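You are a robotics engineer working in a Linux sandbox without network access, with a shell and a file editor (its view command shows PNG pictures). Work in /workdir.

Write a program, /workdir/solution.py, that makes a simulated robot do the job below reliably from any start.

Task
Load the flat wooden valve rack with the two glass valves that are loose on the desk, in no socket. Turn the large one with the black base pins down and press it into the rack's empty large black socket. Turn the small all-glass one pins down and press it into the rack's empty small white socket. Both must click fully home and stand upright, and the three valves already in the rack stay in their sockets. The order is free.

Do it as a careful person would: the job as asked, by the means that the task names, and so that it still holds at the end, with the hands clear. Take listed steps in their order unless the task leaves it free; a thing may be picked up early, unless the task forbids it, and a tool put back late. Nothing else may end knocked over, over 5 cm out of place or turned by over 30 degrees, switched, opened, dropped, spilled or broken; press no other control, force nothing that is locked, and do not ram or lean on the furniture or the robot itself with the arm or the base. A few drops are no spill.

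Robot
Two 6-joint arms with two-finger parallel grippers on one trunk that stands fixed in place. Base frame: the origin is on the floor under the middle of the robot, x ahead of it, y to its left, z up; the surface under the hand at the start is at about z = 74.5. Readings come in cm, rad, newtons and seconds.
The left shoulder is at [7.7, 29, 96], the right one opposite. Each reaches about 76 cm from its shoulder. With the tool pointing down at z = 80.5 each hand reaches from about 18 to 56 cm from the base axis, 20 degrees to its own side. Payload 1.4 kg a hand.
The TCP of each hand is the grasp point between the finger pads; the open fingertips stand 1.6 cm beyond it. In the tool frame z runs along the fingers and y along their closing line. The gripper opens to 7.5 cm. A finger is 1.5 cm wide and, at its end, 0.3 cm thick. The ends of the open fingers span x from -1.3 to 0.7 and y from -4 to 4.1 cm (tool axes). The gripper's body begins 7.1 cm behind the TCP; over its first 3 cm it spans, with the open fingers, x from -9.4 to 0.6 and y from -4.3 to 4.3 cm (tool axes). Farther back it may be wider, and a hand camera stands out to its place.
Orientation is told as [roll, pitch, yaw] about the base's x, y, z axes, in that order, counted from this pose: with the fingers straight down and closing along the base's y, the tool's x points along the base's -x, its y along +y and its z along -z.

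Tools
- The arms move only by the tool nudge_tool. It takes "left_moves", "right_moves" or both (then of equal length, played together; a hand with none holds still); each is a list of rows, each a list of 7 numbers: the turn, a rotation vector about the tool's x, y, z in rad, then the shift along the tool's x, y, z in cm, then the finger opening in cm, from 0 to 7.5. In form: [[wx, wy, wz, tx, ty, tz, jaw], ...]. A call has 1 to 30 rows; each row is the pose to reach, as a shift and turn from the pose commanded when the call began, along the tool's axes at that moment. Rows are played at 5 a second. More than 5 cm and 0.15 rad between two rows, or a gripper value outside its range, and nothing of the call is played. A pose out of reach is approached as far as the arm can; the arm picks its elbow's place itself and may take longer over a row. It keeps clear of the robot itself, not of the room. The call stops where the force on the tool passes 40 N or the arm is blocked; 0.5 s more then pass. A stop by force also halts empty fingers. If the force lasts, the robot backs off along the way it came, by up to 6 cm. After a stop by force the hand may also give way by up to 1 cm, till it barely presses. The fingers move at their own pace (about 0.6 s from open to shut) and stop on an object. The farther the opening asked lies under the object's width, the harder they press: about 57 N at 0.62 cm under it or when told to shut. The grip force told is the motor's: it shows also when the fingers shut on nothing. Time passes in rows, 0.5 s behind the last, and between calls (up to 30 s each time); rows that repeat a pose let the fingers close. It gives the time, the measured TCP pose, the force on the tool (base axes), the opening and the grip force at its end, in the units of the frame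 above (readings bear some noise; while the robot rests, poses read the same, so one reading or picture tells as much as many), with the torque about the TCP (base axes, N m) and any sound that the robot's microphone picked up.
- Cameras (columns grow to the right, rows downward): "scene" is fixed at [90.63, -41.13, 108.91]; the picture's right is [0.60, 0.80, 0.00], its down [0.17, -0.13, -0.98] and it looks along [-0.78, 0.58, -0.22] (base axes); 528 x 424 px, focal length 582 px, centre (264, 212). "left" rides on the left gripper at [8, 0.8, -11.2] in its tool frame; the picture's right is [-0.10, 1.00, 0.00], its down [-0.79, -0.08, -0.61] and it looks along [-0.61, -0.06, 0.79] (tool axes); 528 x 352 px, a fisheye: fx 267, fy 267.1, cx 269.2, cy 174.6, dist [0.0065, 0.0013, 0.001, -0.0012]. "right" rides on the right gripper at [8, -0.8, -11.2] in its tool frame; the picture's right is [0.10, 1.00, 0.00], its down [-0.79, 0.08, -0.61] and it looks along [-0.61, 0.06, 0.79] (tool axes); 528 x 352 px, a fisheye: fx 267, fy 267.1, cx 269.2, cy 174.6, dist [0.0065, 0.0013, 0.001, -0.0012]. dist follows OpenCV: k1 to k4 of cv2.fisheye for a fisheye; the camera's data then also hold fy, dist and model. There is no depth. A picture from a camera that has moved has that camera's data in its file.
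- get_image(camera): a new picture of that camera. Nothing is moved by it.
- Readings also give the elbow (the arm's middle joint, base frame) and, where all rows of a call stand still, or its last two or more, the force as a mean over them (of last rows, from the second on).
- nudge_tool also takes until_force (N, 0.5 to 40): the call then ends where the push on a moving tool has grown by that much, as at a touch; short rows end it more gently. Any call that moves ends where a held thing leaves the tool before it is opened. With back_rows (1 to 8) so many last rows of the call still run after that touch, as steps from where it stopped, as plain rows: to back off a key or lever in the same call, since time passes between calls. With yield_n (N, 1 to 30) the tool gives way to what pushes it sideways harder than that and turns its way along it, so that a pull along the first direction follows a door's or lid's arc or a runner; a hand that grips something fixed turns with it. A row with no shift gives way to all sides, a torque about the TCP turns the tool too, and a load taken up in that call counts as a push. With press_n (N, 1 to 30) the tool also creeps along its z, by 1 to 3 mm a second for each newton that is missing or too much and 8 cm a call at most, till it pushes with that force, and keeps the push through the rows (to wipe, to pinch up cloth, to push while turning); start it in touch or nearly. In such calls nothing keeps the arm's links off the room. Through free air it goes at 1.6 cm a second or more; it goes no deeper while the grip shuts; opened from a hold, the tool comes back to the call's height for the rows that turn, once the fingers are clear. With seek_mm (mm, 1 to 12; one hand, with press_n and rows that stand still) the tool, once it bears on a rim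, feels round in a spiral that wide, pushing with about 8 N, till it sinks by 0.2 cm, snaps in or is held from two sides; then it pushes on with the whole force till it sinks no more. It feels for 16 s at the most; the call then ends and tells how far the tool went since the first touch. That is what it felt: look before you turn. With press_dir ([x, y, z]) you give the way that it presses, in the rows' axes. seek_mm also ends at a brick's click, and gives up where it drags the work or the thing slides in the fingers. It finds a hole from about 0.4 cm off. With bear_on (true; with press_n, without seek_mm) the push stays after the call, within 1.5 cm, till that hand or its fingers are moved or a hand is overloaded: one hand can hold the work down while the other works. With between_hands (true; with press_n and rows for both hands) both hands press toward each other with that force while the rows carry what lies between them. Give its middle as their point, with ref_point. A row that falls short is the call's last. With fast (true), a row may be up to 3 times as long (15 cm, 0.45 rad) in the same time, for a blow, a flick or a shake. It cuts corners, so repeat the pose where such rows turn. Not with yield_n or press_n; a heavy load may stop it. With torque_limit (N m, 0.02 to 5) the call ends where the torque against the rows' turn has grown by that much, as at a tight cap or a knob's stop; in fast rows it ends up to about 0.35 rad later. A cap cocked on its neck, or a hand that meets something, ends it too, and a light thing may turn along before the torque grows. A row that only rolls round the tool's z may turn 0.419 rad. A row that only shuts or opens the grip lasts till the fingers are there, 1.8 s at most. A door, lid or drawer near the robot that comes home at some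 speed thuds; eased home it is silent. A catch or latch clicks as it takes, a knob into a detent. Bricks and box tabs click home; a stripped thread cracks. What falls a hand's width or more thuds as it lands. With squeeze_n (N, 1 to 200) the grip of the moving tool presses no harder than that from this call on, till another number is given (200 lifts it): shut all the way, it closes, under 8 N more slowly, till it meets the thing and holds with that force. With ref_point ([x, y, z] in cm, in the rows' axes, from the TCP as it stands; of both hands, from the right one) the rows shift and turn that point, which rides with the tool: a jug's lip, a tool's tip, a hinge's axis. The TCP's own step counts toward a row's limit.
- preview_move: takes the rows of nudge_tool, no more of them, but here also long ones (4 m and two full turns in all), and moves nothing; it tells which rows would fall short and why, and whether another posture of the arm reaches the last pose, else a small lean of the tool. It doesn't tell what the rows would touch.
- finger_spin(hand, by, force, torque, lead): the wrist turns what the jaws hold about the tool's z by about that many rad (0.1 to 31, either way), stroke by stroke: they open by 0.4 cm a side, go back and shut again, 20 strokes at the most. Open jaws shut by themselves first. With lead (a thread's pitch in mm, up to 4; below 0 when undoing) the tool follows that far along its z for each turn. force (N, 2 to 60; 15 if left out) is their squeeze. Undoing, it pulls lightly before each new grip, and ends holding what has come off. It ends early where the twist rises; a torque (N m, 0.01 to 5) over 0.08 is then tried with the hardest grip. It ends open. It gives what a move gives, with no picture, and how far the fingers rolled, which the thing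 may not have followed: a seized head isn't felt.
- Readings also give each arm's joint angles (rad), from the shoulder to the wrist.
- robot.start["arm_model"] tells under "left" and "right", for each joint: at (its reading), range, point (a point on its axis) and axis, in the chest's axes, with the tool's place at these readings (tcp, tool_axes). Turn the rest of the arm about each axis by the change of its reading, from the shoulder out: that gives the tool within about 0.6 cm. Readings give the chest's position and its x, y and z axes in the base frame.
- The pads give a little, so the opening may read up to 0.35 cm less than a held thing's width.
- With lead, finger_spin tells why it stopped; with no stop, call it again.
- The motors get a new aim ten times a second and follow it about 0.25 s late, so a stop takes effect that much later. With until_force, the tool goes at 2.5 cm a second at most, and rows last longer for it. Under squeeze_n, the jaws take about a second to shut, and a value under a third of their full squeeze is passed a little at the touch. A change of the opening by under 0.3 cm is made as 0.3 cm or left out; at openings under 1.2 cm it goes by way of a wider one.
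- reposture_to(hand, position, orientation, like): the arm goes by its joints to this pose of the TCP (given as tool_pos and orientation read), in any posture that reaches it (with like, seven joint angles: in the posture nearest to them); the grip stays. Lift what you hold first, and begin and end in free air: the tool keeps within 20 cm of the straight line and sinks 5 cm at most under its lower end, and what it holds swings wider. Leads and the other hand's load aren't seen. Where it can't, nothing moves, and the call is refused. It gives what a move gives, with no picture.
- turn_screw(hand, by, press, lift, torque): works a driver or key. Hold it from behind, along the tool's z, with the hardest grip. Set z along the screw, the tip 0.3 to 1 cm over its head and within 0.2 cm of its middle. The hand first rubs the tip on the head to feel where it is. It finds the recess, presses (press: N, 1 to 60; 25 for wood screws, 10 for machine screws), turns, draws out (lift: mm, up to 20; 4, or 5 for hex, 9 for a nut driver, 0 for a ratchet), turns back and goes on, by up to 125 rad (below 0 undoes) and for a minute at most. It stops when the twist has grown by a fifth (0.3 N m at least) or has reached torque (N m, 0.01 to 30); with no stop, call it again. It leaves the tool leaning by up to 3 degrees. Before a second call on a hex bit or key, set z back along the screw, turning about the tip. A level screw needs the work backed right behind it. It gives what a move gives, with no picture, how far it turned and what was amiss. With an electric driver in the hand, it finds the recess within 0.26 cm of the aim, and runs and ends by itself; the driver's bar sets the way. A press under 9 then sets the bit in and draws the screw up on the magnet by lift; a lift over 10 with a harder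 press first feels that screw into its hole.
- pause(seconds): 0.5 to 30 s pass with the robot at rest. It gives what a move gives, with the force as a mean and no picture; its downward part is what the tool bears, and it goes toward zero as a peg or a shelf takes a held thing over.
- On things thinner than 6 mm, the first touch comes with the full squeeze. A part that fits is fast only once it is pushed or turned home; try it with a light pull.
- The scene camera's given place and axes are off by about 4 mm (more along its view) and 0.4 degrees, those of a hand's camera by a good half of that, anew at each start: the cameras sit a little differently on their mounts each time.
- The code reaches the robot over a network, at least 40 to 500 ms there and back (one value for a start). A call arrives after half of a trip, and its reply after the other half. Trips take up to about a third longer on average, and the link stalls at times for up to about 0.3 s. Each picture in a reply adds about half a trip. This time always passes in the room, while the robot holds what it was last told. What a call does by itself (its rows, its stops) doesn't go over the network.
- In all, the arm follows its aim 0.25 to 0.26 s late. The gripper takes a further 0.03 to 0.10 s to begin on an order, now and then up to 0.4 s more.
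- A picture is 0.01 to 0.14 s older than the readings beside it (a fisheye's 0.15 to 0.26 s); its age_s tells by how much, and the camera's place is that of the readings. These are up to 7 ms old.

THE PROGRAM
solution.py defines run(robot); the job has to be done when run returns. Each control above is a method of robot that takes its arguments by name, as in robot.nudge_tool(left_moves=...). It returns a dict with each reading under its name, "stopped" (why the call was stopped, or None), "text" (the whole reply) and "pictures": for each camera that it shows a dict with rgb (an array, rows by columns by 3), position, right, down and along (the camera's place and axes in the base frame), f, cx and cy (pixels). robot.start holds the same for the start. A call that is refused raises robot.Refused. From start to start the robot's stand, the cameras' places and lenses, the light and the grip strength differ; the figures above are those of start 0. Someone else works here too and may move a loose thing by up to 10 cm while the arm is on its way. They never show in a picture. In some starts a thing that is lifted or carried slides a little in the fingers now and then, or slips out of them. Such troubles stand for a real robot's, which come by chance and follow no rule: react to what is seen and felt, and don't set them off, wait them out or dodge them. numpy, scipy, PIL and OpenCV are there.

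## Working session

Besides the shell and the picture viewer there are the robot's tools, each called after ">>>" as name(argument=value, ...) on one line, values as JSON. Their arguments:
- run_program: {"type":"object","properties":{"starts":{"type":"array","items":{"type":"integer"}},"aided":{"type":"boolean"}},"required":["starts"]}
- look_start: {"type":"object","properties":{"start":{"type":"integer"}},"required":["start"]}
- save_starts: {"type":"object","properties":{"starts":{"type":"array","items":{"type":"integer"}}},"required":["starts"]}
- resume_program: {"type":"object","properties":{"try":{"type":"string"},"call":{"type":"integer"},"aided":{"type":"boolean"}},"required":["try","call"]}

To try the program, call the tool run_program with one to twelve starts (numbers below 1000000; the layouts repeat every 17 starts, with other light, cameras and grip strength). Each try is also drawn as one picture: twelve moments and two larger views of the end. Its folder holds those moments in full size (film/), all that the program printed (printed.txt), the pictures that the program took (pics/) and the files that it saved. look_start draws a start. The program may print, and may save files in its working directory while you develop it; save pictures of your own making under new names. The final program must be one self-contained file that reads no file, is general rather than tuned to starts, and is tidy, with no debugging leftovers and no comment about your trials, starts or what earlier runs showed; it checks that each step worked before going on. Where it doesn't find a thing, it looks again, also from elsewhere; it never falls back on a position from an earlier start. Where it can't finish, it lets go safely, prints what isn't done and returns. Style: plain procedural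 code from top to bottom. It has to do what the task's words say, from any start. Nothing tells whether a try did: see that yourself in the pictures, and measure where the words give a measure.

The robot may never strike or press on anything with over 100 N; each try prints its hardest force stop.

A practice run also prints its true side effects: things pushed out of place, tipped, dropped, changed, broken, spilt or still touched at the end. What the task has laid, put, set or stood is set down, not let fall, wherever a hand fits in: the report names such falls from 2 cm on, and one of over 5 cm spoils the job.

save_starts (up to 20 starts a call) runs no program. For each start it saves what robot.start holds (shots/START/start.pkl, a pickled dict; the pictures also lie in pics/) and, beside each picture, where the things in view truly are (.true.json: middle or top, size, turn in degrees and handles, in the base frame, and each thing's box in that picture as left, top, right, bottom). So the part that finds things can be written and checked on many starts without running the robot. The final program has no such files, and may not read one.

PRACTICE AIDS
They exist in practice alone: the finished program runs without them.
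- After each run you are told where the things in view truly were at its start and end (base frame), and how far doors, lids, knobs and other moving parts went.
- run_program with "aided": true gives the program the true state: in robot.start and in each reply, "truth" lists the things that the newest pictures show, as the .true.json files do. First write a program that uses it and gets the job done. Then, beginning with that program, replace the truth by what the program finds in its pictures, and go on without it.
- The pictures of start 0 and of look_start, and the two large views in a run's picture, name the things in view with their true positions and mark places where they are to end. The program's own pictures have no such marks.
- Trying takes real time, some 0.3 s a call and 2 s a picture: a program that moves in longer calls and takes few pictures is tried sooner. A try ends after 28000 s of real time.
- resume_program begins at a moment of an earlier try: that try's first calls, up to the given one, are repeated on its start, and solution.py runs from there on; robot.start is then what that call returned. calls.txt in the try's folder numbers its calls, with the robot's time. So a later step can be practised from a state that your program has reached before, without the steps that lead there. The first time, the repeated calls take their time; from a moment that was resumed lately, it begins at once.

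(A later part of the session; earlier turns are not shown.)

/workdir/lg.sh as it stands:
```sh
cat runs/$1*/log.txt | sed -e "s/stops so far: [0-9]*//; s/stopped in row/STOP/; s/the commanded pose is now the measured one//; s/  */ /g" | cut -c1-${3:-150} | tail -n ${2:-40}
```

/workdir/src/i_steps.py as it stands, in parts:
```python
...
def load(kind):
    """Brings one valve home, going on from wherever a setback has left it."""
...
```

```bash
cd /workdir; for s in 14 16 15; do echo == $s; sh lg.sh 030_start$s 5000 200 | sed -n '/SETBACK/,$p' | grep -E 'find.*True|^pick|near|squeeze|SETB' | sed -E 's/near \[\[[^]]*\] \[[^]]*\]\]/near/; s/ F \[[^]]*\]//; s/\{.squeeze_n.: ..\}//' | cut -c1-120 | head -$([ $s = 15 ] && echo 30 || echo 14); done; python - <<'E'
import pickle,glob
for s in(14,15,16):
  for f in sorted(glob.glob('runs/030_start%d/s*survey*'%s))[::14]:
    d=pickle.load(open(f,'rb'));print(f[9:21],[(t['centre'],t['tilt'],t['yaw']) for t in d['truth'] if t['name'] in('power valve','driver valve')])
E
```

```text
== 14
SETBACK it slipped out of the fingers
find large valve True 11791 [32.37 5.53 76.08] [-0.95 -0.32 0.01] [0.51 0.36 0.61 0.45]
pick -0.17 right foot 180 -62
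 near 3 0.60 [32.39 5.89 75.87]
 near 1 0.63 [32.36 5.8 75.97]
#99 r t=246 [28.66 4.39 80.1 ] j 0.00  ([32.8, 5.6, 76.1], 91)
SETBACK the fingers did not close on it
find large valve True 11832 [32.44 5.77 76.08] [-0.94 -0.33 0.02] [0.64 0.45 0.43 0.46]
pick -0.16 right foot 180 -62
 near 3 0.57 [32.22 5.93 75.99]
 near 1 0.59 [32.25 6. 76.01]
#151 r t=370 [28.38 4.46 79.85] j 0.00  ([32.8, 5.6, 76.1], 91)
SETBACK the fingers did not close on it
find large valve True 12364 [32.41 5.59 76.12] [-0.95 -0.32 0.02] [0.64 0.39 0.39 0.24]
== 16
SETBACK it slipped out of the fingers
find large valve True 11970 [32.25 5.94 76.28] [-0.93 -0.35 0.01] [0.59 0.47 0.44 0.4 ]
pick -0.16 right foot 180 -62
 near 3 0.57 [32.4 6.76 76.16]
 near 1 0.64 [32.43 6.8 76.16]
#101 r t=247 [28.5 5.22 80.75] j 0.00  ([32.5, 5.9, 76.1], 91)
SETBACK the fingers did not close on it
find large valve True 12188 [32.61 6.23 76.24] [-0.94 -0.35 0.01] [0.55 0.38 0.45 0.43]
pick -0.16 right foot 180 -62
 near 3 0.50 [32.33 6.68 76.05]
 near 1 0.58 [32.4 6.73 76.07]
#153 r t=371 [28.69 4.95 80.03] j 0.00  ([32.5, 5.9, 76.1], 91)
SETBACK the fingers did not close on it
find large valve True 12223 [32.95 6.27 76.28] [ 0.94 0.35 -0.01] [0.52 0.4 0.41 0.43]
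== 15
SETBACK it slipped out of the fingers
find large valve True 12459 [32.65 6.71 76.14] [-0.82 -0.57 0.01] [0.63 0.45 0.52 0.48]
pick -0.16 right foot 180 -62
 near 3 0.57 [32.54 7.24 76.08]
 near 1 0.62 [32.59 7.29 76.14]
#90 r t=236 [30.91 6.29 76.65] j 3.08  ([33.0, 5.2, 76.1], 91)
 near 3 0.61 [28.65 0.48 83.9 ]
 near 1 0.56 [28.78 0.22 83.93]
#105 l t=259 [29.67 2.23 83.97] j 2.96  ([29.1, -0.9, 84.1], 89)
pick -0.29 right foot 30 20
 near 3 0.35 [38.51 -4.53 77.47]
 near 1 0.43 [38.63 -4.5 77.52]
#146 r t=339 [38.8 -4.55 79.41] j 1.96  ([38.0, -6.8, 77.3], 179)
SETBACK it slipped out of the fingers
find small valve True 11537 [34.99 -5.35 75.59] [ 0.96 0.29 -0. ] [0.54 0.52 0.53 0.47]
pick -0.42 right foot 0 90
 near 3 0.42 [35.03 -5.42 75.4 ]
 near 1 0.48 [34.85 -5.36 75.38]
#195 r t=460 [36.37 -4.98 76.53] j 1.94  ([34.2, -7.6, 75.5], 90)
 near 3 0.51 [30.65 1.43 85.54]
 near 1 0.52 [30.92 1.63 85.4 ]
#217 l t=492 [27.04 3. 88.19] j 0.00  ([30.7, 0.1, 85.4], 113)
SETBACK the other hand did not get hold of it
 near 3 0.50 [27.78 -0.44 85.19]
 near 1 0.46 [27.77 -0.47 84.96]
#244 l t=541 [28.41 2.05 86.44] j 0.00  ([27.5, -1.7, 84.5], 117)
SETBACK the other hand did not get hold of it
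 near 3 0.44 [38.4 0.15 84.62]
 near 1 0.49 [38.46 0.1 84.49]
#270 l t=589 [36.9 -0.13 84.87] j 1.78  ([38.0, -1.6, 85.0], 113)
start14/s001 [([38.0, 7.0, 79.2], 180, -90.0), ([38.0, -7.0, 77.3], 180, -90.0)]
start14/s019 [([32.8, 5.6, 76.1], 91, -72.0), ([38.0, -7.0, 77.3], 180, -90.0)]
start14/s037 [([32.8, 5.6, 76.1], 91, -72.0), ([38.0, -7.0, 77.3], 180, -90.0)]
start14/s055 [([32.8, 5.6, 76.1], 91, -72.0), ([38.0, -7.0, 77.3], 180, -90.0)]
start14/s073 [([32.8, 5.6, 76.1], 91, -72.0), ([38.0, -7.0, 77.3], 180, -90.0)]
start14/s091 [([32.8, 5.6, 76.1], 91, -72.0), ([38.0, -7.0, 77.3], 180, -90.0)]
start14/s113 [([32.8, 5.6, 76.1], 91, -72.0), ([33.5, -5.6, 75.5], 90, -115.0)]
start14/s130 [([32.8, 5.6, 76.1], 91, -72.0), ([33.5, -5.6, 75.5], 90, -115.0)]
start14/s147 [([32.8, 5.6, 76.1], 91, -72.0), ([33.5, -5.6, 75.5], 90, -115.0)]
start14/s165 [([32.8, 5.6, 76.1], 91, -72.0), ([35.0, 0.0, 75.5], 90, -107.0)]
start14/s183 [([32.8, 5.6, 76.1], 91, -72.0), ([35.0, 0.0, 75.5], 90, -107.0)]
start15/s001 [([38.0, 7.0, 79.2], 180, -90.0), ([38.0, -7.0, 77.3], 180, -90.0)]
start15/s019 [([33.0, 5.1, 76.1], 91, -59.0), ([38.0, -7.0, 77.3], 180, -90.0)]
start15/s050 [([53.0, 10.0, 81.7], 0, -50.0), ([34.2, -7.6, 75.5], 90, -76.0)]
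start16/s001 [([38.0, 7.0, 79.2], 180, -90.0), ([38.0, -7.0, 77.3], 180, -90.0)]
start16/s019 [([32.5, 5.9, 76.1], 91, -70.0), ([38.0, -7.0, 77.3], 180, -90.0)]
start16/s037 [([32.5, 5.9, 76.1], 91, -70.0), ([38.0, -7.0, 77.3], 180, -90.0)]
start16/s055 [([32.5, 5.9, 76.1], 91, -70.0), ([38.0, -7.0, 77.3], 180, -90.0)]
start16/s073 [([32.5, 5.9, 76.1], 91, -70.0), ([38.0, -7.0, 77.3], 180, -90.0)]
start16/s087 [([32.5, 5.9, 76.1], 91, -70.0), ([38.0, -7.0, 77.3], 180, -90.0)]
start16/s105 [([32.5, 5.9, 76.1], 91, -70.0), ([38.0, -7.0, 77.3], 180, -90.0)]
start16/s127 [([32.5, 5.9, 76.1], 91, -70.0), ([34.0, -7.7, 75.5], 90, -78.0)]
```

```bash
cd /workdir; ls; ls src; cat mk.sh; wc -l src/*.py; cat src/a_0.py src/a_1const.py src/a_head.py
```

```text
c1.py
c2.py
c3.py
c4.py
dev.py
e1.py
e2.py
e3.py
e4.py
e4h.py
e5.py
e5h.py
e5p.py
e6.py
fit1.py
k1.py
k2.py
k3.py
k4.py
k5.py
k6.py
lg.sh
mk.sh
mont.py
o1.py
ov.py
p1.py
p10.py
p11.py
p12.py
p13.py
p14.py
p15.py
p16.py
p17.py
p18.py
p19.py
p2.py
p20.py
p21.py
p22.py
p23.py
p3.py
p4.py
p5.py
p6.py
p7.py
p8.py
p9.py
pics
runs
s1.py
shots
show_truth.py
sm.sh
solution.py
src
src_old1
src_old2
src_old3
src_old4
start0
t1.py
t2.py
t3.py
v
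view.py
y_drop.py
a_0.py
a_1const.py
a_head.py
b_cam.py
c_cal.py
d_move.py
e_sock.py
f_valve.py
g_plan.py
h_insert.py
i_steps.py
x_dbg.py
cat src/[a-i]_*.py src/x_dbg.py "$@" > solution.py
   22 src/a_0.py
   49 src/a_1const.py
  135 src/a_head.py
  124 src/b_cam.py
  101 src/c_cal.py
  160 src/d_move.py
   70 src/e_sock.py
   98 src/f_valve.py
  117 src/g_plan.py
  109 src/h_insert.py
  207 src/i_steps.py
   25 src/x_dbg.py
 1217 total
"""Loads the valve rack with the two loose valves.

The hand cameras are first calibrated on the desk's grain. Each valve is then picked up by its pin end, passed to
the other hand, which takes it by the head, turned pins down, lined up over its socket by both cameras, swept
lightly over the socket until the hole catches it, and pressed until it clicks.
"""

from itertools import product

import cv2
import numpy as np
from scipy.ndimage import maximum_filter1d
from scipy.spatial import cKDTree
from scipy.spatial.transform import Rotation

HANDS = ("left", "right")
OTHER = {"left": "right", "right": "left"}
SIDE = {"left": 1, "right": -1}
JOINTS = [0, 1, 3, 4, 5, 6]
UP = np.array([0.0, 0.0, 1.0])
DOWN = np.diag([-1.0, 1.0, -1.0])

# The gripper in the tool frame (cm): a finger's corners as (x, outward from its pad, z), and the rigid parts.
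FINGER = [(-0.3, 0, 1.7), (0.4, 0.3, 1.7), (0.7, 0, 0.0), (0.8, 1.2, -2.5), (0.8, 0, -7.1), (0.8, 2.9, -6.0),
          (-1.4, 0, 0.0), (-6.0, 0, -6.5), (-6.0, 2.9, -6.5)]
PALM = np.array([(x, y, z) for x in (-9.4, 0.6) for y in (-5.0, 5.0) for z in (-7.1, -20.0)])
CAMERA = np.array([(x, y, z) for x in (6.0, 10.0) for y in (-2.8, 2.8) for z in (-9.2, -13.2)])

# The joints' stiffness (N m per rad), and how far friction keeps each behind its aim (rad).
STIFFNESS = np.array([80.0, 80, 80, 10, 10, 10])
STICK = np.radians([0.2, 0.68, 0.36, 0.25, 0.25, 0.25])
WIND_UP = np.radians([0.7, 0, 0, 0, 1.2, 1.2])

# Spread of an arm's errors: joint offsets, joint give (rad per N m), the camera mount's turn and shift; joint play.
ERROR_SPREAD = np.r_[np.radians([2, 2, 2, 3, 3, 3, 0.01, 0.15, 0.2, 0.6, 0.6, 0.6]), [0.004] * 3, [0.2] * 3]
PLAY_SPREAD = np.radians([0.15, 0.1, 0.1, 0.2, 0.2, 0.2])

# The desk in front of the robot, as a grid of cells.
DESK_HEIGHT, DESK_CORNER, DESK_CELLS, CELL = 74.5, np.array([18.0, -30.0]), (240, 560), 0.125

# Survey poses of the left hand (the right one's are mirrored): yaw, lean, sideways tip, x, y, z.
SURVEY = [(0, 0, 0, 34, 10, 95), (-70, 10, 0, 38, 9, 93), (35, 15, 0, 38, 12, 93), (-25, 25, 0, 48, 8, 94),
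          (-100, 25, 0, 40, 2, 94), (-20, 15, 30, 40, 4, 95), (-40, 15, -30, 38, 12, 95)]

SURVEY_SHIFTS = [(0, 3, 0), (-3, -4, 1), (-2, 9, 1), (-7, 3, 2)]

# The two kinds of valve and their sockets (cm). Lengths run along the valve from the top of its glass.
# "sinking" is how far the hand has sunk at some pushes (N) if the pins are in their holes, not on the socket's top.
LARGE = {"name": "large valve", "radius": 1.53, "foot": 1.6, "shoulder": 6.0, "body": 8.05, "length": 9.4,
         "rounding": (1.15, 0.2), "head_grip": 2.5, "foot_grip": 7.0, "ring": 0.87, "pins": np.arange(0, 360, 45.0),
         "socket_radius": 1.64, "socket_top": 3.8, "socket_height": 1.6, "dark": True, "sinking": {9: 0.6}}
SMALL = {"name": "small valve", "radius": 1.03, "foot": 1.03, "shoulder": 3.5, "body": 4.9, "length": 5.6,
         "rounding": (0.8, 0.3), "head_grip": 1.4, "foot_grip": 4.75, "ring": 0.585, "pins": np.arange(36, 360, 36.0),
         "socket_radius": 1.1, "socket_top": 3.1, "socket_height": 0.9, "dark": False, "sinking": {9: 0.2, 12: 0.38}}
KINDS = (LARGE, SMALL)

# Blocks to keep out of, measured from the large socket: along the rack, across it, and the height over the desk.
# They stand for the rack with its fuses, the row of seated valves, and whatever is behind the rack.
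BLOCKS = [(-15, 15, -6, 3, 4.5), (-7, 14, -1.6, 1.6, 12.0), (-60, 60, 8, 60, 10.0), (16, 60, 1, 60, 11.0)]

state = {}


class Setback(Exception):
    """A step did not work out; the message says why."""


class Lost(Setback):
    """A valve or its socket is not where it was thought to be."""


# ---------------------------------------------------------------- geometry

def turn(vector):
    return Rotation.from_rotvec(vector).as_matrix()


def turn_of(matrix):
    return Rotation.from_matrix(matrix).as_rotvec()


def about_z(degrees):
    return turn([0, 0, np.radians(degrees)])


def unit(vector):
    return vector / np.linalg.norm(vector, axis=-1, keepdims=True)


def heading_of(vector):
    return np.degrees(np.arctan2(vector[1], vector[0]))


def nearest_turn(matrix):
    u, _, v = np.linalg.svd(np.array(matrix, float))
    return u @ v


def align(a, b):
    """The least turn that takes the direction a to the direction b."""
    normal = np.cross(a, b) + 1e-12
    return turn(unit(normal) * np.arctan2(np.linalg.norm(normal), np.dot(a, b)))


def axis_of(valve):
    """A valve is told by its two ends, the top of its glass and the tip of its pins."""
    return unit(valve[1] - valve[0])


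def axes_along(axis):
    """Axes whose z is the given one and whose x points as far down as it can."""
    x = unit(np.cross(axis, np.cross([0.01, 0, -1.0], axis)))
    return np.stack([x, np.cross(axis, x), axis], 1)


def circle(radius, degrees):
    angles = np.radians(degrees)
    return np.stack([radius * np.cos(angles), radius * np.sin(angles), 0 * angles * radius], -1)


def filled(corners, spacing):
    """Points spread over a convex part."""
    shares = np.linspace(0, 1, int(8 / spacing) + 1)[:, None, None, None]
    points = (corners[:, None] * shares + corners[None] * (1 - shares)).reshape(-1, 3)
    return points[np.unique(np.round(points / spacing), axis=0, return_index=True)[1]]


def hand_parts(opening):
    """The corners of each part of a hand, in the tool frame."""
    fingers = [np.array([(x, side * (opening / 2 + out), z) for x, out, z in FINGER]) for side in (-1, 1)]
    return fingers + [PALM, CAMERA]


def hand_points(opening, spacing=1.5):
    return np.vstack([np.vstack([part, filled(part, spacing)]) for part in hand_parts(opening)])


def leaning(yaw, lean):
    """Tool axes with the fingers down, leaning by `lean` degrees toward the heading `yaw`."""
    return about_z(yaw) @ turn([0, -np.radians(lean), 0]) @ DOWN


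# ---------------------------------------------------------------- arms

def forward(hand, q):
    """Tool axes, TCP, and the points and axes of the six joints at the joint angles q."""
    model, chest = state["model"][hand], state["chest"]
    R, shift, points, axes = np.eye(3), np.zeros(3), [], []
    for angle, k in zip(q, JOINTS):
        axis, point = unit(np.array(model["axis"][k])), np.array(model["point"][k])
        points.append(R @ point + shift + chest)
        axes.append(R @ axis)
        step = turn(axis * (angle - model["at"][k]))
        shift, R = shift + R @ (point - step @ point), R @ step
    tool = nearest_turn(model["tool_axes"]).T
    return R @ tool, R @ model["tcp"] + shift + chest, np.array(points), np.array(axes)


def inverse(hand, R, p):
    """Joint angles for (arrays of) tool poses, and how far they stay from the joints' ends (rad)."""
    model = state["model"][hand]
    P, A, at, ends = (np.array(model[k])[JOINTS] for k in ("point", "axis", "at", "range"))
    side, out = A[0, 2], np.cross(A[1], UP)
    wrist = P[4] + A[4] * np.dot(P[5] - P[4], A[4])
    chain = np.array([P[1], P[2], P[3], wrist]) - P[0]
    chain = np.c_[chain @ out, chain[:, 2]]
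    links = np.diff(chain, axis=0)
    length, slope = np.linalg.norm(links, axis=1), np.arctan2(*links.T) % (2 * np.pi)
    slope[0] = np.arctan2(*links[0])
    W = p + R @ (np.array(model["tool_axes"]) @ (wrist - model["tcp"])) - P[0] - state["chest"]
    heading, z = np.arctan2(W[..., 1], W[..., 0]), R[..., 2]
    radial = np.stack([np.cos(heading), np.sin(heading), 0 * heading], -1)
    pitch = (np.arctan2((z * radial).sum(-1), z[..., 2]) + 1) % (2 * np.pi) - 1
    swing = np.arcsin(np.clip((z * np.cross(UP, radial)).sum(-1), -1, 1))
    r = np.hypot(W[..., 0], W[..., 1]) - length[2] * np.sin(pitch) - chain[0, 0]
    h = W[..., 2] - length[2] * np.cos(pitch) - chain[0, 1]
    cosine = (r * r + h * h - length[0] ** 2 - length[1] ** 2) / (2 * length[0] * length[1])
    bend = np.arccos(np.clip(cosine, -1, 1))
    lift = np.arctan2(r, h) - np.arctan2(length[1] * np.sin(bend), length[0] + length[1] * np.cos(bend))
    x = radial * np.cos(pitch)[..., None] - UP * np.sin(pitch)[..., None]
    roll = np.arctan2((np.cross(x, R[..., 0]) * z).sum(-1), (x * R[..., 0]).sum(-1))
    q = np.stack([side * heading, at[1] + lift - slope[0], at[2] + bend - slope[1] + slope[0],
                  at[3] + pitch - lift - bend - slope[2] + slope[1], np.pi / 2 - side * swing, side * roll], -1)
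    margin = np.minimum(np.minimum(q - ends[:, 0], ends[:, 1] - q).min(-1), bend - 0.2)
    return q, np.where(np.abs(cosine) < 1, margin, -np.abs(cosine))


def read_pose(hand):
    reading = state["reading"]
    R = Rotation.from_euler("xyz", reading[hand + "_orientation"]).as_matrix() @ DOWN
    return R, np.array(reading[hand + "_tool_pos"], float)


def read_joints(hand):
    """The joint angles that belong to the tool's reading, which is finer than the joints' own."""
    return inverse(hand, *read_pose(hand))[0]


def weight_torques(hand, q):
    """Rough torques (N m) that the arm's own weight puts on its joints."""
    R, _, P, A = forward(hand, q)
    masses = [(1, 1.4, (P[1] + P[2]) / 2), (2, 1.0, (P[2] + P[3]) / 2), (3, 0.5, P[4]), (5, 0.9, P[5] + 4 * R[:, 2])]
    return np.array([sum(-0.0981 * mass * A[j] @ np.cross(at - P[j], UP) for last, mass, at in masses if last >= j)
                     for j in range(6)])
```

```bash
cd /workdir; cat src/b_cam.py src/c_cal.py src/d_move.py
```

```text
# ---------------------------------------------------------------- cameras

def project(view, points):
    """Pixels of base-frame points in a hand camera's picture."""
    X = (np.asarray(points, float) - view["c"]) @ view["R"]
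    r = np.hypot(X[..., 0], X[..., 1]) + 1e-9
    angle = np.arctan2(r, X[..., 2])
    scale = angle * np.polyval(view["lens"], angle * angle) / r
    return view["centre"] + view["focal"] * X[..., :2] * scale[..., None]


def own_rays(view, pixels):
    """Rays through pixels, in the camera's own axes."""
    xy = (np.asarray(pixels, float) - view["centre"]) / view["focal"]
    bent = np.linalg.norm(xy, axis=-1, keepdims=True) + 1e-9
    angle = bent
    for _ in range(4):
        angle = bent / np.polyval(view["lens"], angle * angle)
    return np.concatenate([xy / bent * np.sin(angle), np.cos(angle)], -1)


def joint_errors(hand, load):
    errors = state["errors"][hand]
    return errors[:6] + errors[6:12] * load


def true_pose(hand):
    q = read_joints(hand)
    return forward(hand, q + joint_errors(hand, weight_torques(hand, q)))[:2]


def place_view(view):
    """Sets the camera's true place from the joint readings and what is known of their errors."""
    hand = view["hand"]
    errors = state["errors"][hand]
    R, p, points, axes = forward(hand, view["q"] + joint_errors(hand, view["load"]) + view["play"])
    view["tool"] = R, p
    view["R"] = R @ turn(errors[12:15]) @ view["mount"][0]
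    view["c"] = p + R @ (view["mount"][1] + errors[15:18])
    view["by_joint"] = np.vstack([axes.T, np.cross(axes, view["c"] - points).T])


def free_pixels(view):
    """Mask of the pixels that the lens's rim, the camera's own gripper and the other, if empty, leave free."""
    mask = np.zeros(view["rgb"].shape[:2], np.uint8)
    cv2.circle(mask, tuple(int(v) for v in view["centre"]), int(1.06 * view["focal"][0]), 1, -1)
    for hand in {view["hand"]} | set(HANDS) - {state["holder"]}:
        R, p = true_pose(hand)
        for part in hand_parts(state["reading"][hand + "_opening"])[:3 if hand == view["hand"] else 4]:
            points = filled(part, 1.5)
            points = np.vstack([part, points]) @ R.T + p
            points = points[unit(points - view["c"]) @ view["R"][:, 2] > 0.3]
            if len(points):
                cv2.fillPoly(mask, [cv2.convexHull(project(view, points).astype(np.int32))], 0)
    return cv2.erode(mask, np.ones((7, 7), np.uint8)).astype(np.float32)


def make_view(hand, picture):
    R, p = read_pose(hand)
    q = read_joints(hand)
    axes = nearest_turn([picture["right"], picture["down"], picture["along"]]).T
    view = {"hand": hand, "q": q, "load": weight_torques(hand, q), "play": np.zeros(6),
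            "mount": (R.T @ axes, R.T @ (picture["position"] - p)), "rgb": np.asarray(picture["rgb"], np.float32),
            "centre": np.array([picture["cx"], picture["cy"]]) - 0.5, "focal": np.array([picture["f"], picture["fy"]]),
            "lens": np.r_[np.array(picture["dist"])[::-1], 1.0]}
    place_view(view)
    view["free"] = free_pixels(view)
    return view


def look(hand):
    return make_view(hand, state["robot"].get_image(camera=hand)["pictures"][hand])


def sample(image, pixels):
    """An image's values at arrays of pixels."""
    flat = np.asarray(pixels, np.float32).reshape(-1, 2)
    padded = np.resize(flat, (len(flat) // 1000 + 1, 1000, 2))
    values = cv2.remap(image, padded, None, cv2.INTER_LINEAR, borderMode=cv2.BORDER_CONSTANT)
    return values.reshape((-1,) + image.shape[2:])[:len(flat)].reshape(pixels.shape[:-1] + image.shape[2:])


def backdrop(view, empty):
    """An earlier picture from about the same place, laid onto this one."""
    pixels = np.stack(np.indices(view["free"].shape)[::-1], -1)
    return sample(np.log(empty["rgb"] + 25), project(empty, view["c"] + 38 * own_rays(view, pixels) @ view["R"].T))


def edge_map(view, blur=0):
    """Per pixel, how strong an edge is and (as a doubled angle) which way it runs."""
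    if ("edges", blur) not in view:
        image = cv2.GaussianBlur(np.log(view["rgb"] + 25) - view.get("backdrop", 0), (0, 0), 0.7)
        image = image - 0.5 * image.mean(2, keepdims=True)
        dx, dy = (cv2.Sobel(image, cv2.CV_32F, *order, scale=1 / 8) for order in ((1, 0), (0, 1)))
        doubled = np.dstack([(dx * dx - dy * dy).sum(2), (2 * dx * dy).sum(2)])
        strength = np.sqrt((dx * dx + dy * dy).sum(2, keepdims=True)) + 1e-6
        edges = doubled / strength ** 2 * np.log1p(strength / 0.02) * view["free"][..., None]
        view["edges", blur] = cv2.GaussianBlur(edges, (0, 0), blur) if blur else edges
    return view["edges", blur]


def edge_score(view, points, normals, blur=0):
    """How well an edge runs through each point, across its normal, and how far each point is in sight."""
    pixels = project(view, points)
    n = unit(project(view, points + 0.05 * normals) - pixels)
    doubled = np.stack([n[..., 0] ** 2 - n[..., 1] ** 2, 2 * n[..., 0] * n[..., 1]], -1)
    on, off = ((sample(edge_map(view, blur), pixels + out * n) * doubled).sum(-1) for out in (0, 3 + 2 * blur))
    return on - 0.5 * np.maximum(off, 0), sample(view["free"], pixels)


def best_of(score, start, spread, rounds=14, count=300):
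    """Climbs a score that takes many candidates at once, by sampling ever nearer round the best ones."""
    random = np.random.default_rng(0)
    best, shape = np.array(start, float), np.diag(spread)
    middle = best
    for _ in range(rounds):
        candidates = np.vstack([best, middle, middle + random.normal(size=(count, len(best))) @ shape])
        scores = score(candidates)
        elite = candidates[np.argsort(-scores)[:count // 8]]
        best, middle = elite[0], elite.mean(0)
        shape = np.linalg.cholesky(0.3 * shape.T @ shape + np.cov(elite.T)).T
    return best, scores.max()


# ---------------------------------------------------------------- calibration on the desk's grain

def desk_points(cells):
    cells = np.asarray(cells, float)
    return np.concatenate([DESK_CORNER + cells * CELL, np.full(cells.shape[:-1] + (1,), state["desk"])], -1)


def grain_map(view):
    """The picture laid flat on the desk, with only its fine pattern left, and where that is valid."""
    points = desk_points(np.stack(np.indices(DESK_CELLS), -1))
    pixels = project(view, points).astype(np.float32)
    valid = cv2.remap(cv2.erode(view["free"].astype(np.uint8), np.ones((5, 5))), pixels, None, cv2.INTER_NEAREST)
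    valid &= unit(view["c"] - points)[..., 2] > 0.45
    flat = cv2.remap(np.log(view["rgb"].mean(2) + 10), pixels, None, cv2.INTER_CUBIC, borderMode=cv2.BORDER_REPLICATE)
    fine = cv2.GaussianBlur(flat, (0, 0), 0.9) - cv2.GaussianBlur(flat, (0, 0), 4)
    return fine / np.sqrt(cv2.GaussianBlur(fine * fine, (0, 0), 6) + 0.005 ** 2) * valid, valid


def match_grain(first, second, reach):
    """Patches of one grain map found again in another: both places and a weight matrix for each."""
    half, found = 18, []
    padded = np.pad(second[0], reach)
    whole = [cv2.erode(valid, np.ones((2 * half, 2 * half), np.uint8), borderValue=0) for _, valid in (first, second)]
    for i in range(half, DESK_CELLS[0] - half, 24):
        for j in range(half, DESK_CELLS[1] - half, 30):
            if not (whole[0][i, j] and second[1][i, j]):
                continue
            score = cv2.matchTemplate(padded[i - half:i + half + 2 * reach + 1, j - half:j + half + 2 * reach + 1],
                                      first[0][i - half:i + half + 1, j - half:j + half + 1], cv2.TM_CCORR)
            score /= (2 * half + 1) ** 2
            a, b = np.unravel_index(score.argmax(), score.shape)
            if score[a, b] < 0.25 or min(a, b) < 1 or max(a, b) >= 2 * reach:
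                continue
            s = score[a - 1:a + 2, b - 1:b + 2].astype(float)
            cross = (s[2, 2] + s[0, 0] - s[0, 2] - s[2, 0]) / 4
            bend = -np.array([[s[0, 1] + s[2, 1] - 2 * s[1, 1], cross], [cross, s[1, 0] + s[1, 2] - 2 * s[1, 1]]])
            if np.linalg.eigvalsh(bend)[0] > 1e-3:
                shift = np.array([a, b]) - reach + np.linalg.solve(bend, [s[2, 1] - s[0, 1], s[1, 2] - s[1, 0]]) / 2
                found.append([i, j, i + shift[0], j + shift[1], *np.linalg.cholesky(bend).T.ravel()])
    if len(found) < 8:
        return np.zeros((0, 8))
    found = np.array(found)
    warp, agree = cv2.estimateAffine2D(found[:, :2].copy(), found[:, 2:4].copy(), ransacReprojThreshold=3)
    if warp is None or agree.sum() < 8 or np.abs(warp[:, :2] - np.eye(2)).max() > 0.2:
        return np.zeros((0, 8))
    return found[agree.ravel() > 0]


def desk_hits(view, rays, column, size):
    """Where rays meet the desk, and the derivatives of that by all unknowns of the calibration."""
    d = rays @ view["R"].T
    reach = (state["desk"] - view["c"][2]) / d[:, 2]
    along = np.eye(3)[:2] - (d[:, :2] / d[:, 2:])[:, :, None] * UP
    by_turn = along @ np.cross(np.eye(3)[None], (d * reach[:, None])[:, None]).transpose(0, 2, 1)
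    by_joint = np.concatenate([by_turn, along], 2) @ view["by_joint"]
    J = np.zeros((len(d), 2, size))
    first = 18 * HANDS.index(view["hand"])
    J[:, :, first:first + 18] = np.concatenate(
        [by_joint, by_joint * view["load"], by_turn @ view["tool"][0], along @ view["tool"][0]], 2)
    J[:, :, 36] = d[:, :2] / d[:, 2:]
    J[:, :, column:column + 6] = by_joint
    return view["c"][:2] + d[:, :2] * reach[:, None], J


def calibrate(views, reaches):
    """Fits the joints' and camera mounts' errors so that all pictures agree on the desk's grain.
    Returns the number of patches that each picture shares with the others."""
    size = 37 + 6 * len(views)
    spread = np.r_[ERROR_SPREAD, ERROR_SPREAD, 0.15, np.tile(PLAY_SPREAD, len(views))]
    expected = np.r_[np.zeros(36), DESK_HEIGHT, np.zeros(size - 37)]
    for reach in reaches:
        maps = [grain_map(view) for view in views]
        links, shared = [], np.zeros(len(views), int)
        for i in range(len(views)):
            for j in range(i):
                found = match_grain(maps[i], maps[j], reach)
                if len(found):
                    rays = [own_rays(views[k], project(views[k], desk_points(found[:, c:c + 2])))
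                            for k, c in ((i, 0), (j, 2))]
                    links.append((i, j, *rays, found[:, 4:].reshape(-1, 2, 2) / 0.03))
                    shared[[i, j]] += len(found)
        for soft in np.geomspace(reach, 1.5, 8):
            x = np.r_[state["errors"]["left"], state["errors"]["right"], state["desk"],
                      np.ravel([view["play"] for view in views])]
            H, g = np.diag(spread ** -2), (x - expected) / spread ** 2
            for i, j, rays_i, rays_j, weight in links:
                a, Ja = desk_hits(views[i], rays_i, 37 + 6 * i, size)
                b, Jb = desk_hits(views[j], rays_j, 37 + 6 * j, size)
                miss = (weight @ (a - b)[..., None])[..., 0]
                trust = 1 / (1 + (miss * miss).sum(1) / soft ** 2)
                J = (weight @ (Ja - Jb) * trust[:, None, None]).reshape(-1, size)
                H += J.T @ J
                g += J.T @ (miss * trust[:, None]).ravel()
            x -= np.linalg.solve(H, g)
            state["errors"], state["desk"] = {"left": x[:18], "right": x[18:36]}, x[36]
            for view, play in zip(views, x[37:].reshape(-1, 6)):
                view["play"] = play
                place_view(view)
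    return shared


# ---------------------------------------------------------------- moving

def rack_axes():
    """Level directions along the rack (from the small socket to the large one) and across it, away from the robot."""
    along = unit(np.r_[(state["sockets"][LARGE["name"]] - state["sockets"][SMALL["name"]])[:2], 0])
    return along, np.cross(along, UP) * np.sign(along[1])


def ground(points, margin):
    """The height of whatever stands under each point or within a margin of it."""
    if not state["sockets"]:
        return np.full(points.shape[:-1], state["desk"] + 10)
    heights = np.zeros(points.shape[:-1])
    u, v = ((points - state["sockets"][LARGE["name"]][:3]) @ axis for axis in rack_axes())
    for u0, u1, v0, v1, top in BLOCKS:
        heights = np.maximum(heights, top * ((u > u0 - margin) & (u < u1 + margin) & (v > v0 - margin) & (v < v1 + margin)))
    for valve in state["loose"].values():
        for spot in np.linspace(*valve, 5):
            near = np.linalg.norm((points - spot)[..., :2], axis=-1) < 1.6 + margin
            heights = np.maximum(heights, (valve[:, 2].max() + 1 - state["desk"]) * near)
    return state["desk"] + heights


def headroom(points, margin):
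    return (points[..., 2] - ground(points, margin)).min(-1)


def carried_points(hand):
    """The hand and the valve in it, in the tool frame."""
    points = hand_points(state["reading"][hand + "_opening"])
    if state["holder"] != hand:
        return points
    rings = state["held"][:, None] + circle(1.5, np.arange(0, 360, 60)) @ axes_along(axis_of(state["held"])).T
    return np.vstack([points, *rings])


def as_read(hand, R, p):
    """The joint readings at which the tool truly has the given pose."""
    q = inverse(hand, R, p)[0]
    return q - joint_errors(hand, weight_torques(hand, q))


def play(hand, aims, **options):
    """Aims the motors at each of the joint vectors in turn. False if the move was stopped."""
    R, p = forward(hand, state["aim"][hand])[:2]
    moves = [[float(v) for v in (*turn_of(R.T @ Rk), *(R.T @ (pk - p)), state["jaw"][hand])]
             for Rk, pk in (forward(hand, q)[:2] for q in aims)]
    reading = state["reading"] = state["robot"].nudge_tool(**{hand + "_moves": moves}, **options)
    state["aim"][hand] = read_joints(hand) if reading["stopped"] else aims[-1]
    state["clicked"] |= "snap" in str(reading.get("heard"))
    trace(hand, options, moves) #DBG
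    if state["holder"] and reading[state["holder"] + "_opening"] < 1.2:
        state["holder"] = None
        raise Lost("it slipped out of the fingers")
    return not reading["stopped"]


def set_jaw(hand, opening, **options):
    state["jaw"][hand] = opening
    play(hand, [state["aim"][hand]] * 3, **options)
    return state["reading"][hand + "_opening"]


def spring(hand, q, force):
    """How far beyond q the motors must aim for the tool to press straight down with this force."""
    _, p, points, axes = forward(hand, q + joint_errors(hand, weight_torques(hand, q)))
    return np.cross(axes, p - points) @ UP * -force / 100 / STIFFNESS


def drive(hand, goals, force=0.0):
    """Takes the joints through the goals, aiming ahead by their friction and pressing down with a force."""
    aims, at = [], state["aim"][hand]
    for goal in goals:
        state["lead"][hand] = np.clip(state["lead"][hand] + 15 * (goal - state["goal"][hand]), -STICK, STICK)
        aim = goal + state["lead"][hand] + spring(hand, goal, force)
        (R0, p0), (R1, p1) = forward(hand, at)[:2], forward(hand, aim)[:2]
        count = int(max(np.linalg.norm(p1 - p0) / 4.5, np.linalg.norm(turn_of(R0.T @ R1)) / 0.135)) + 1
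        aims += [at + (aim - at) * (k + 1) / count for k in range(count)]
        state["goal"][hand], at = goal, aim
    batches = [aims[first:first + 29] for first in range(0, len(aims), 29)]
    return all(play(hand, batch + batch[-1:]) for batch in batches)


def follow(hand, path, step):
    """Follows a function from [0, 1] to joint readings through free air, in rows of about `step` cm."""
    shares = np.linspace(0, 1, 21)
    poses = [forward(hand, path(s))[:2] for s in shares]
    effort = [max(np.linalg.norm(b[1] - a[1]) / step, np.linalg.norm(turn_of(a[0].T @ b[0])) / min(0.12, 0.06 * step))
              for a, b in zip(poses, poses[1:])]
    spent = np.r_[0, np.cumsum(np.array(effort) + 1e-9)]
    eased = np.interp(np.linspace(0, 1, int(1.3 * spent[-1]) + 3)[1:], [0, 0.2, 0.7, 1], [0, 0.15, 0.85, 1])
    state["goal"][hand] = read_joints(hand)
    if not drive(hand, [path(s) for s in np.interp(eased * spent[-1], spent, shares)]):
        raise Setback(f"the {hand} arm was stopped on its way")
    if np.abs(state["aim"][hand] - read_joints(hand)).max() > 0.1:
        log('FAR',np.degrees(state["aim"][hand] - read_joints(hand))) #DBG
        state["aim"][hand] = read_joints(hand)


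def move(hand, R, p, step=2.0, within=None):
    """Moves the tool in a straight line; with `within` (cm), corrects until it is that near."""
    for _ in range(5 if within else 1):
        R0, p0 = true_pose(hand)
        w = turn_of(R0.T @ R)
        follow(hand, lambda s: as_read(hand, R0 @ turn(s * w), p0 + s * (p - p0)), step)
        R1, p1 = true_pose(hand)
        if within and max(np.linalg.norm(p1 - p), 7 * np.linalg.norm(turn_of(R1.T @ R))) < within:
            break


def travel(hand, R, p, step=3.5):
    """Moves the tool by its joints, lifted on the way over all that stands on the desk."""
    q0, q1 = inverse(hand, *true_pose(hand))[0], inverse(hand, R, p)[0]
    shares, points = np.linspace(0, 1, 21), carried_points(hand)
    poses = [forward(hand, q0 + s * (q1 - q0))[:2] for s in shares]
    lifts = maximum_filter1d([max(0, 2 - headroom(points @ Rk.T + pk, 2.0)) for Rk, pk in poses], 3)
    lifts[[0, -1]] = 0

    def path(s):
        Rk, pk = forward(hand, q0 + s * (q1 - q0))[:2]
        return as_read(hand, Rk, pk + UP * np.interp(s, shares, lifts))

    follow(hand, path, step)


def back_off(hand, distance):
    R, p = true_pose(hand)
    move(hand, R, p - distance * R[:, 2], step=1.5)


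def park(hand):
    travel(hand, leaning(0, 10), np.array([30.0, 36.0 * SIDE[hand], 100.0]))


def withdraw():
    """Takes both hands away from whatever they were at, the empty ones first."""
    for hand in sorted(HANDS, key=lambda hand: hand == state["holder"]):
        R, p = true_pose(hand)
        if SIDE[hand] * p[1] < 34:
            if hand == state["holder"]:
                move(hand, R, p + 3 * UP, step=1.0)
            else:
                if state["jaw"][hand] == 0:
                    set_jaw(hand, state["reading"][hand + "_opening"] + 2.5)
                if reach_margin(hand, R, p, 6) > 0:
                    back_off(hand, 6)
                state["jaw"][hand] = 7.5
            park(hand)


def survey(hand, shift):
    """Takes pictures of the desk and the rack from many sides."""
    views, side = [], SIDE[hand]
    for yaw, lean, tip, x, y, z in SURVEY:
        travel(hand, leaning(side * yaw, lean) @ turn([np.radians(side * tip), 0, 0]), np.array([x, side * y, z]) + shift)
        views.append(look(hand))
    park(hand)
    return views
```

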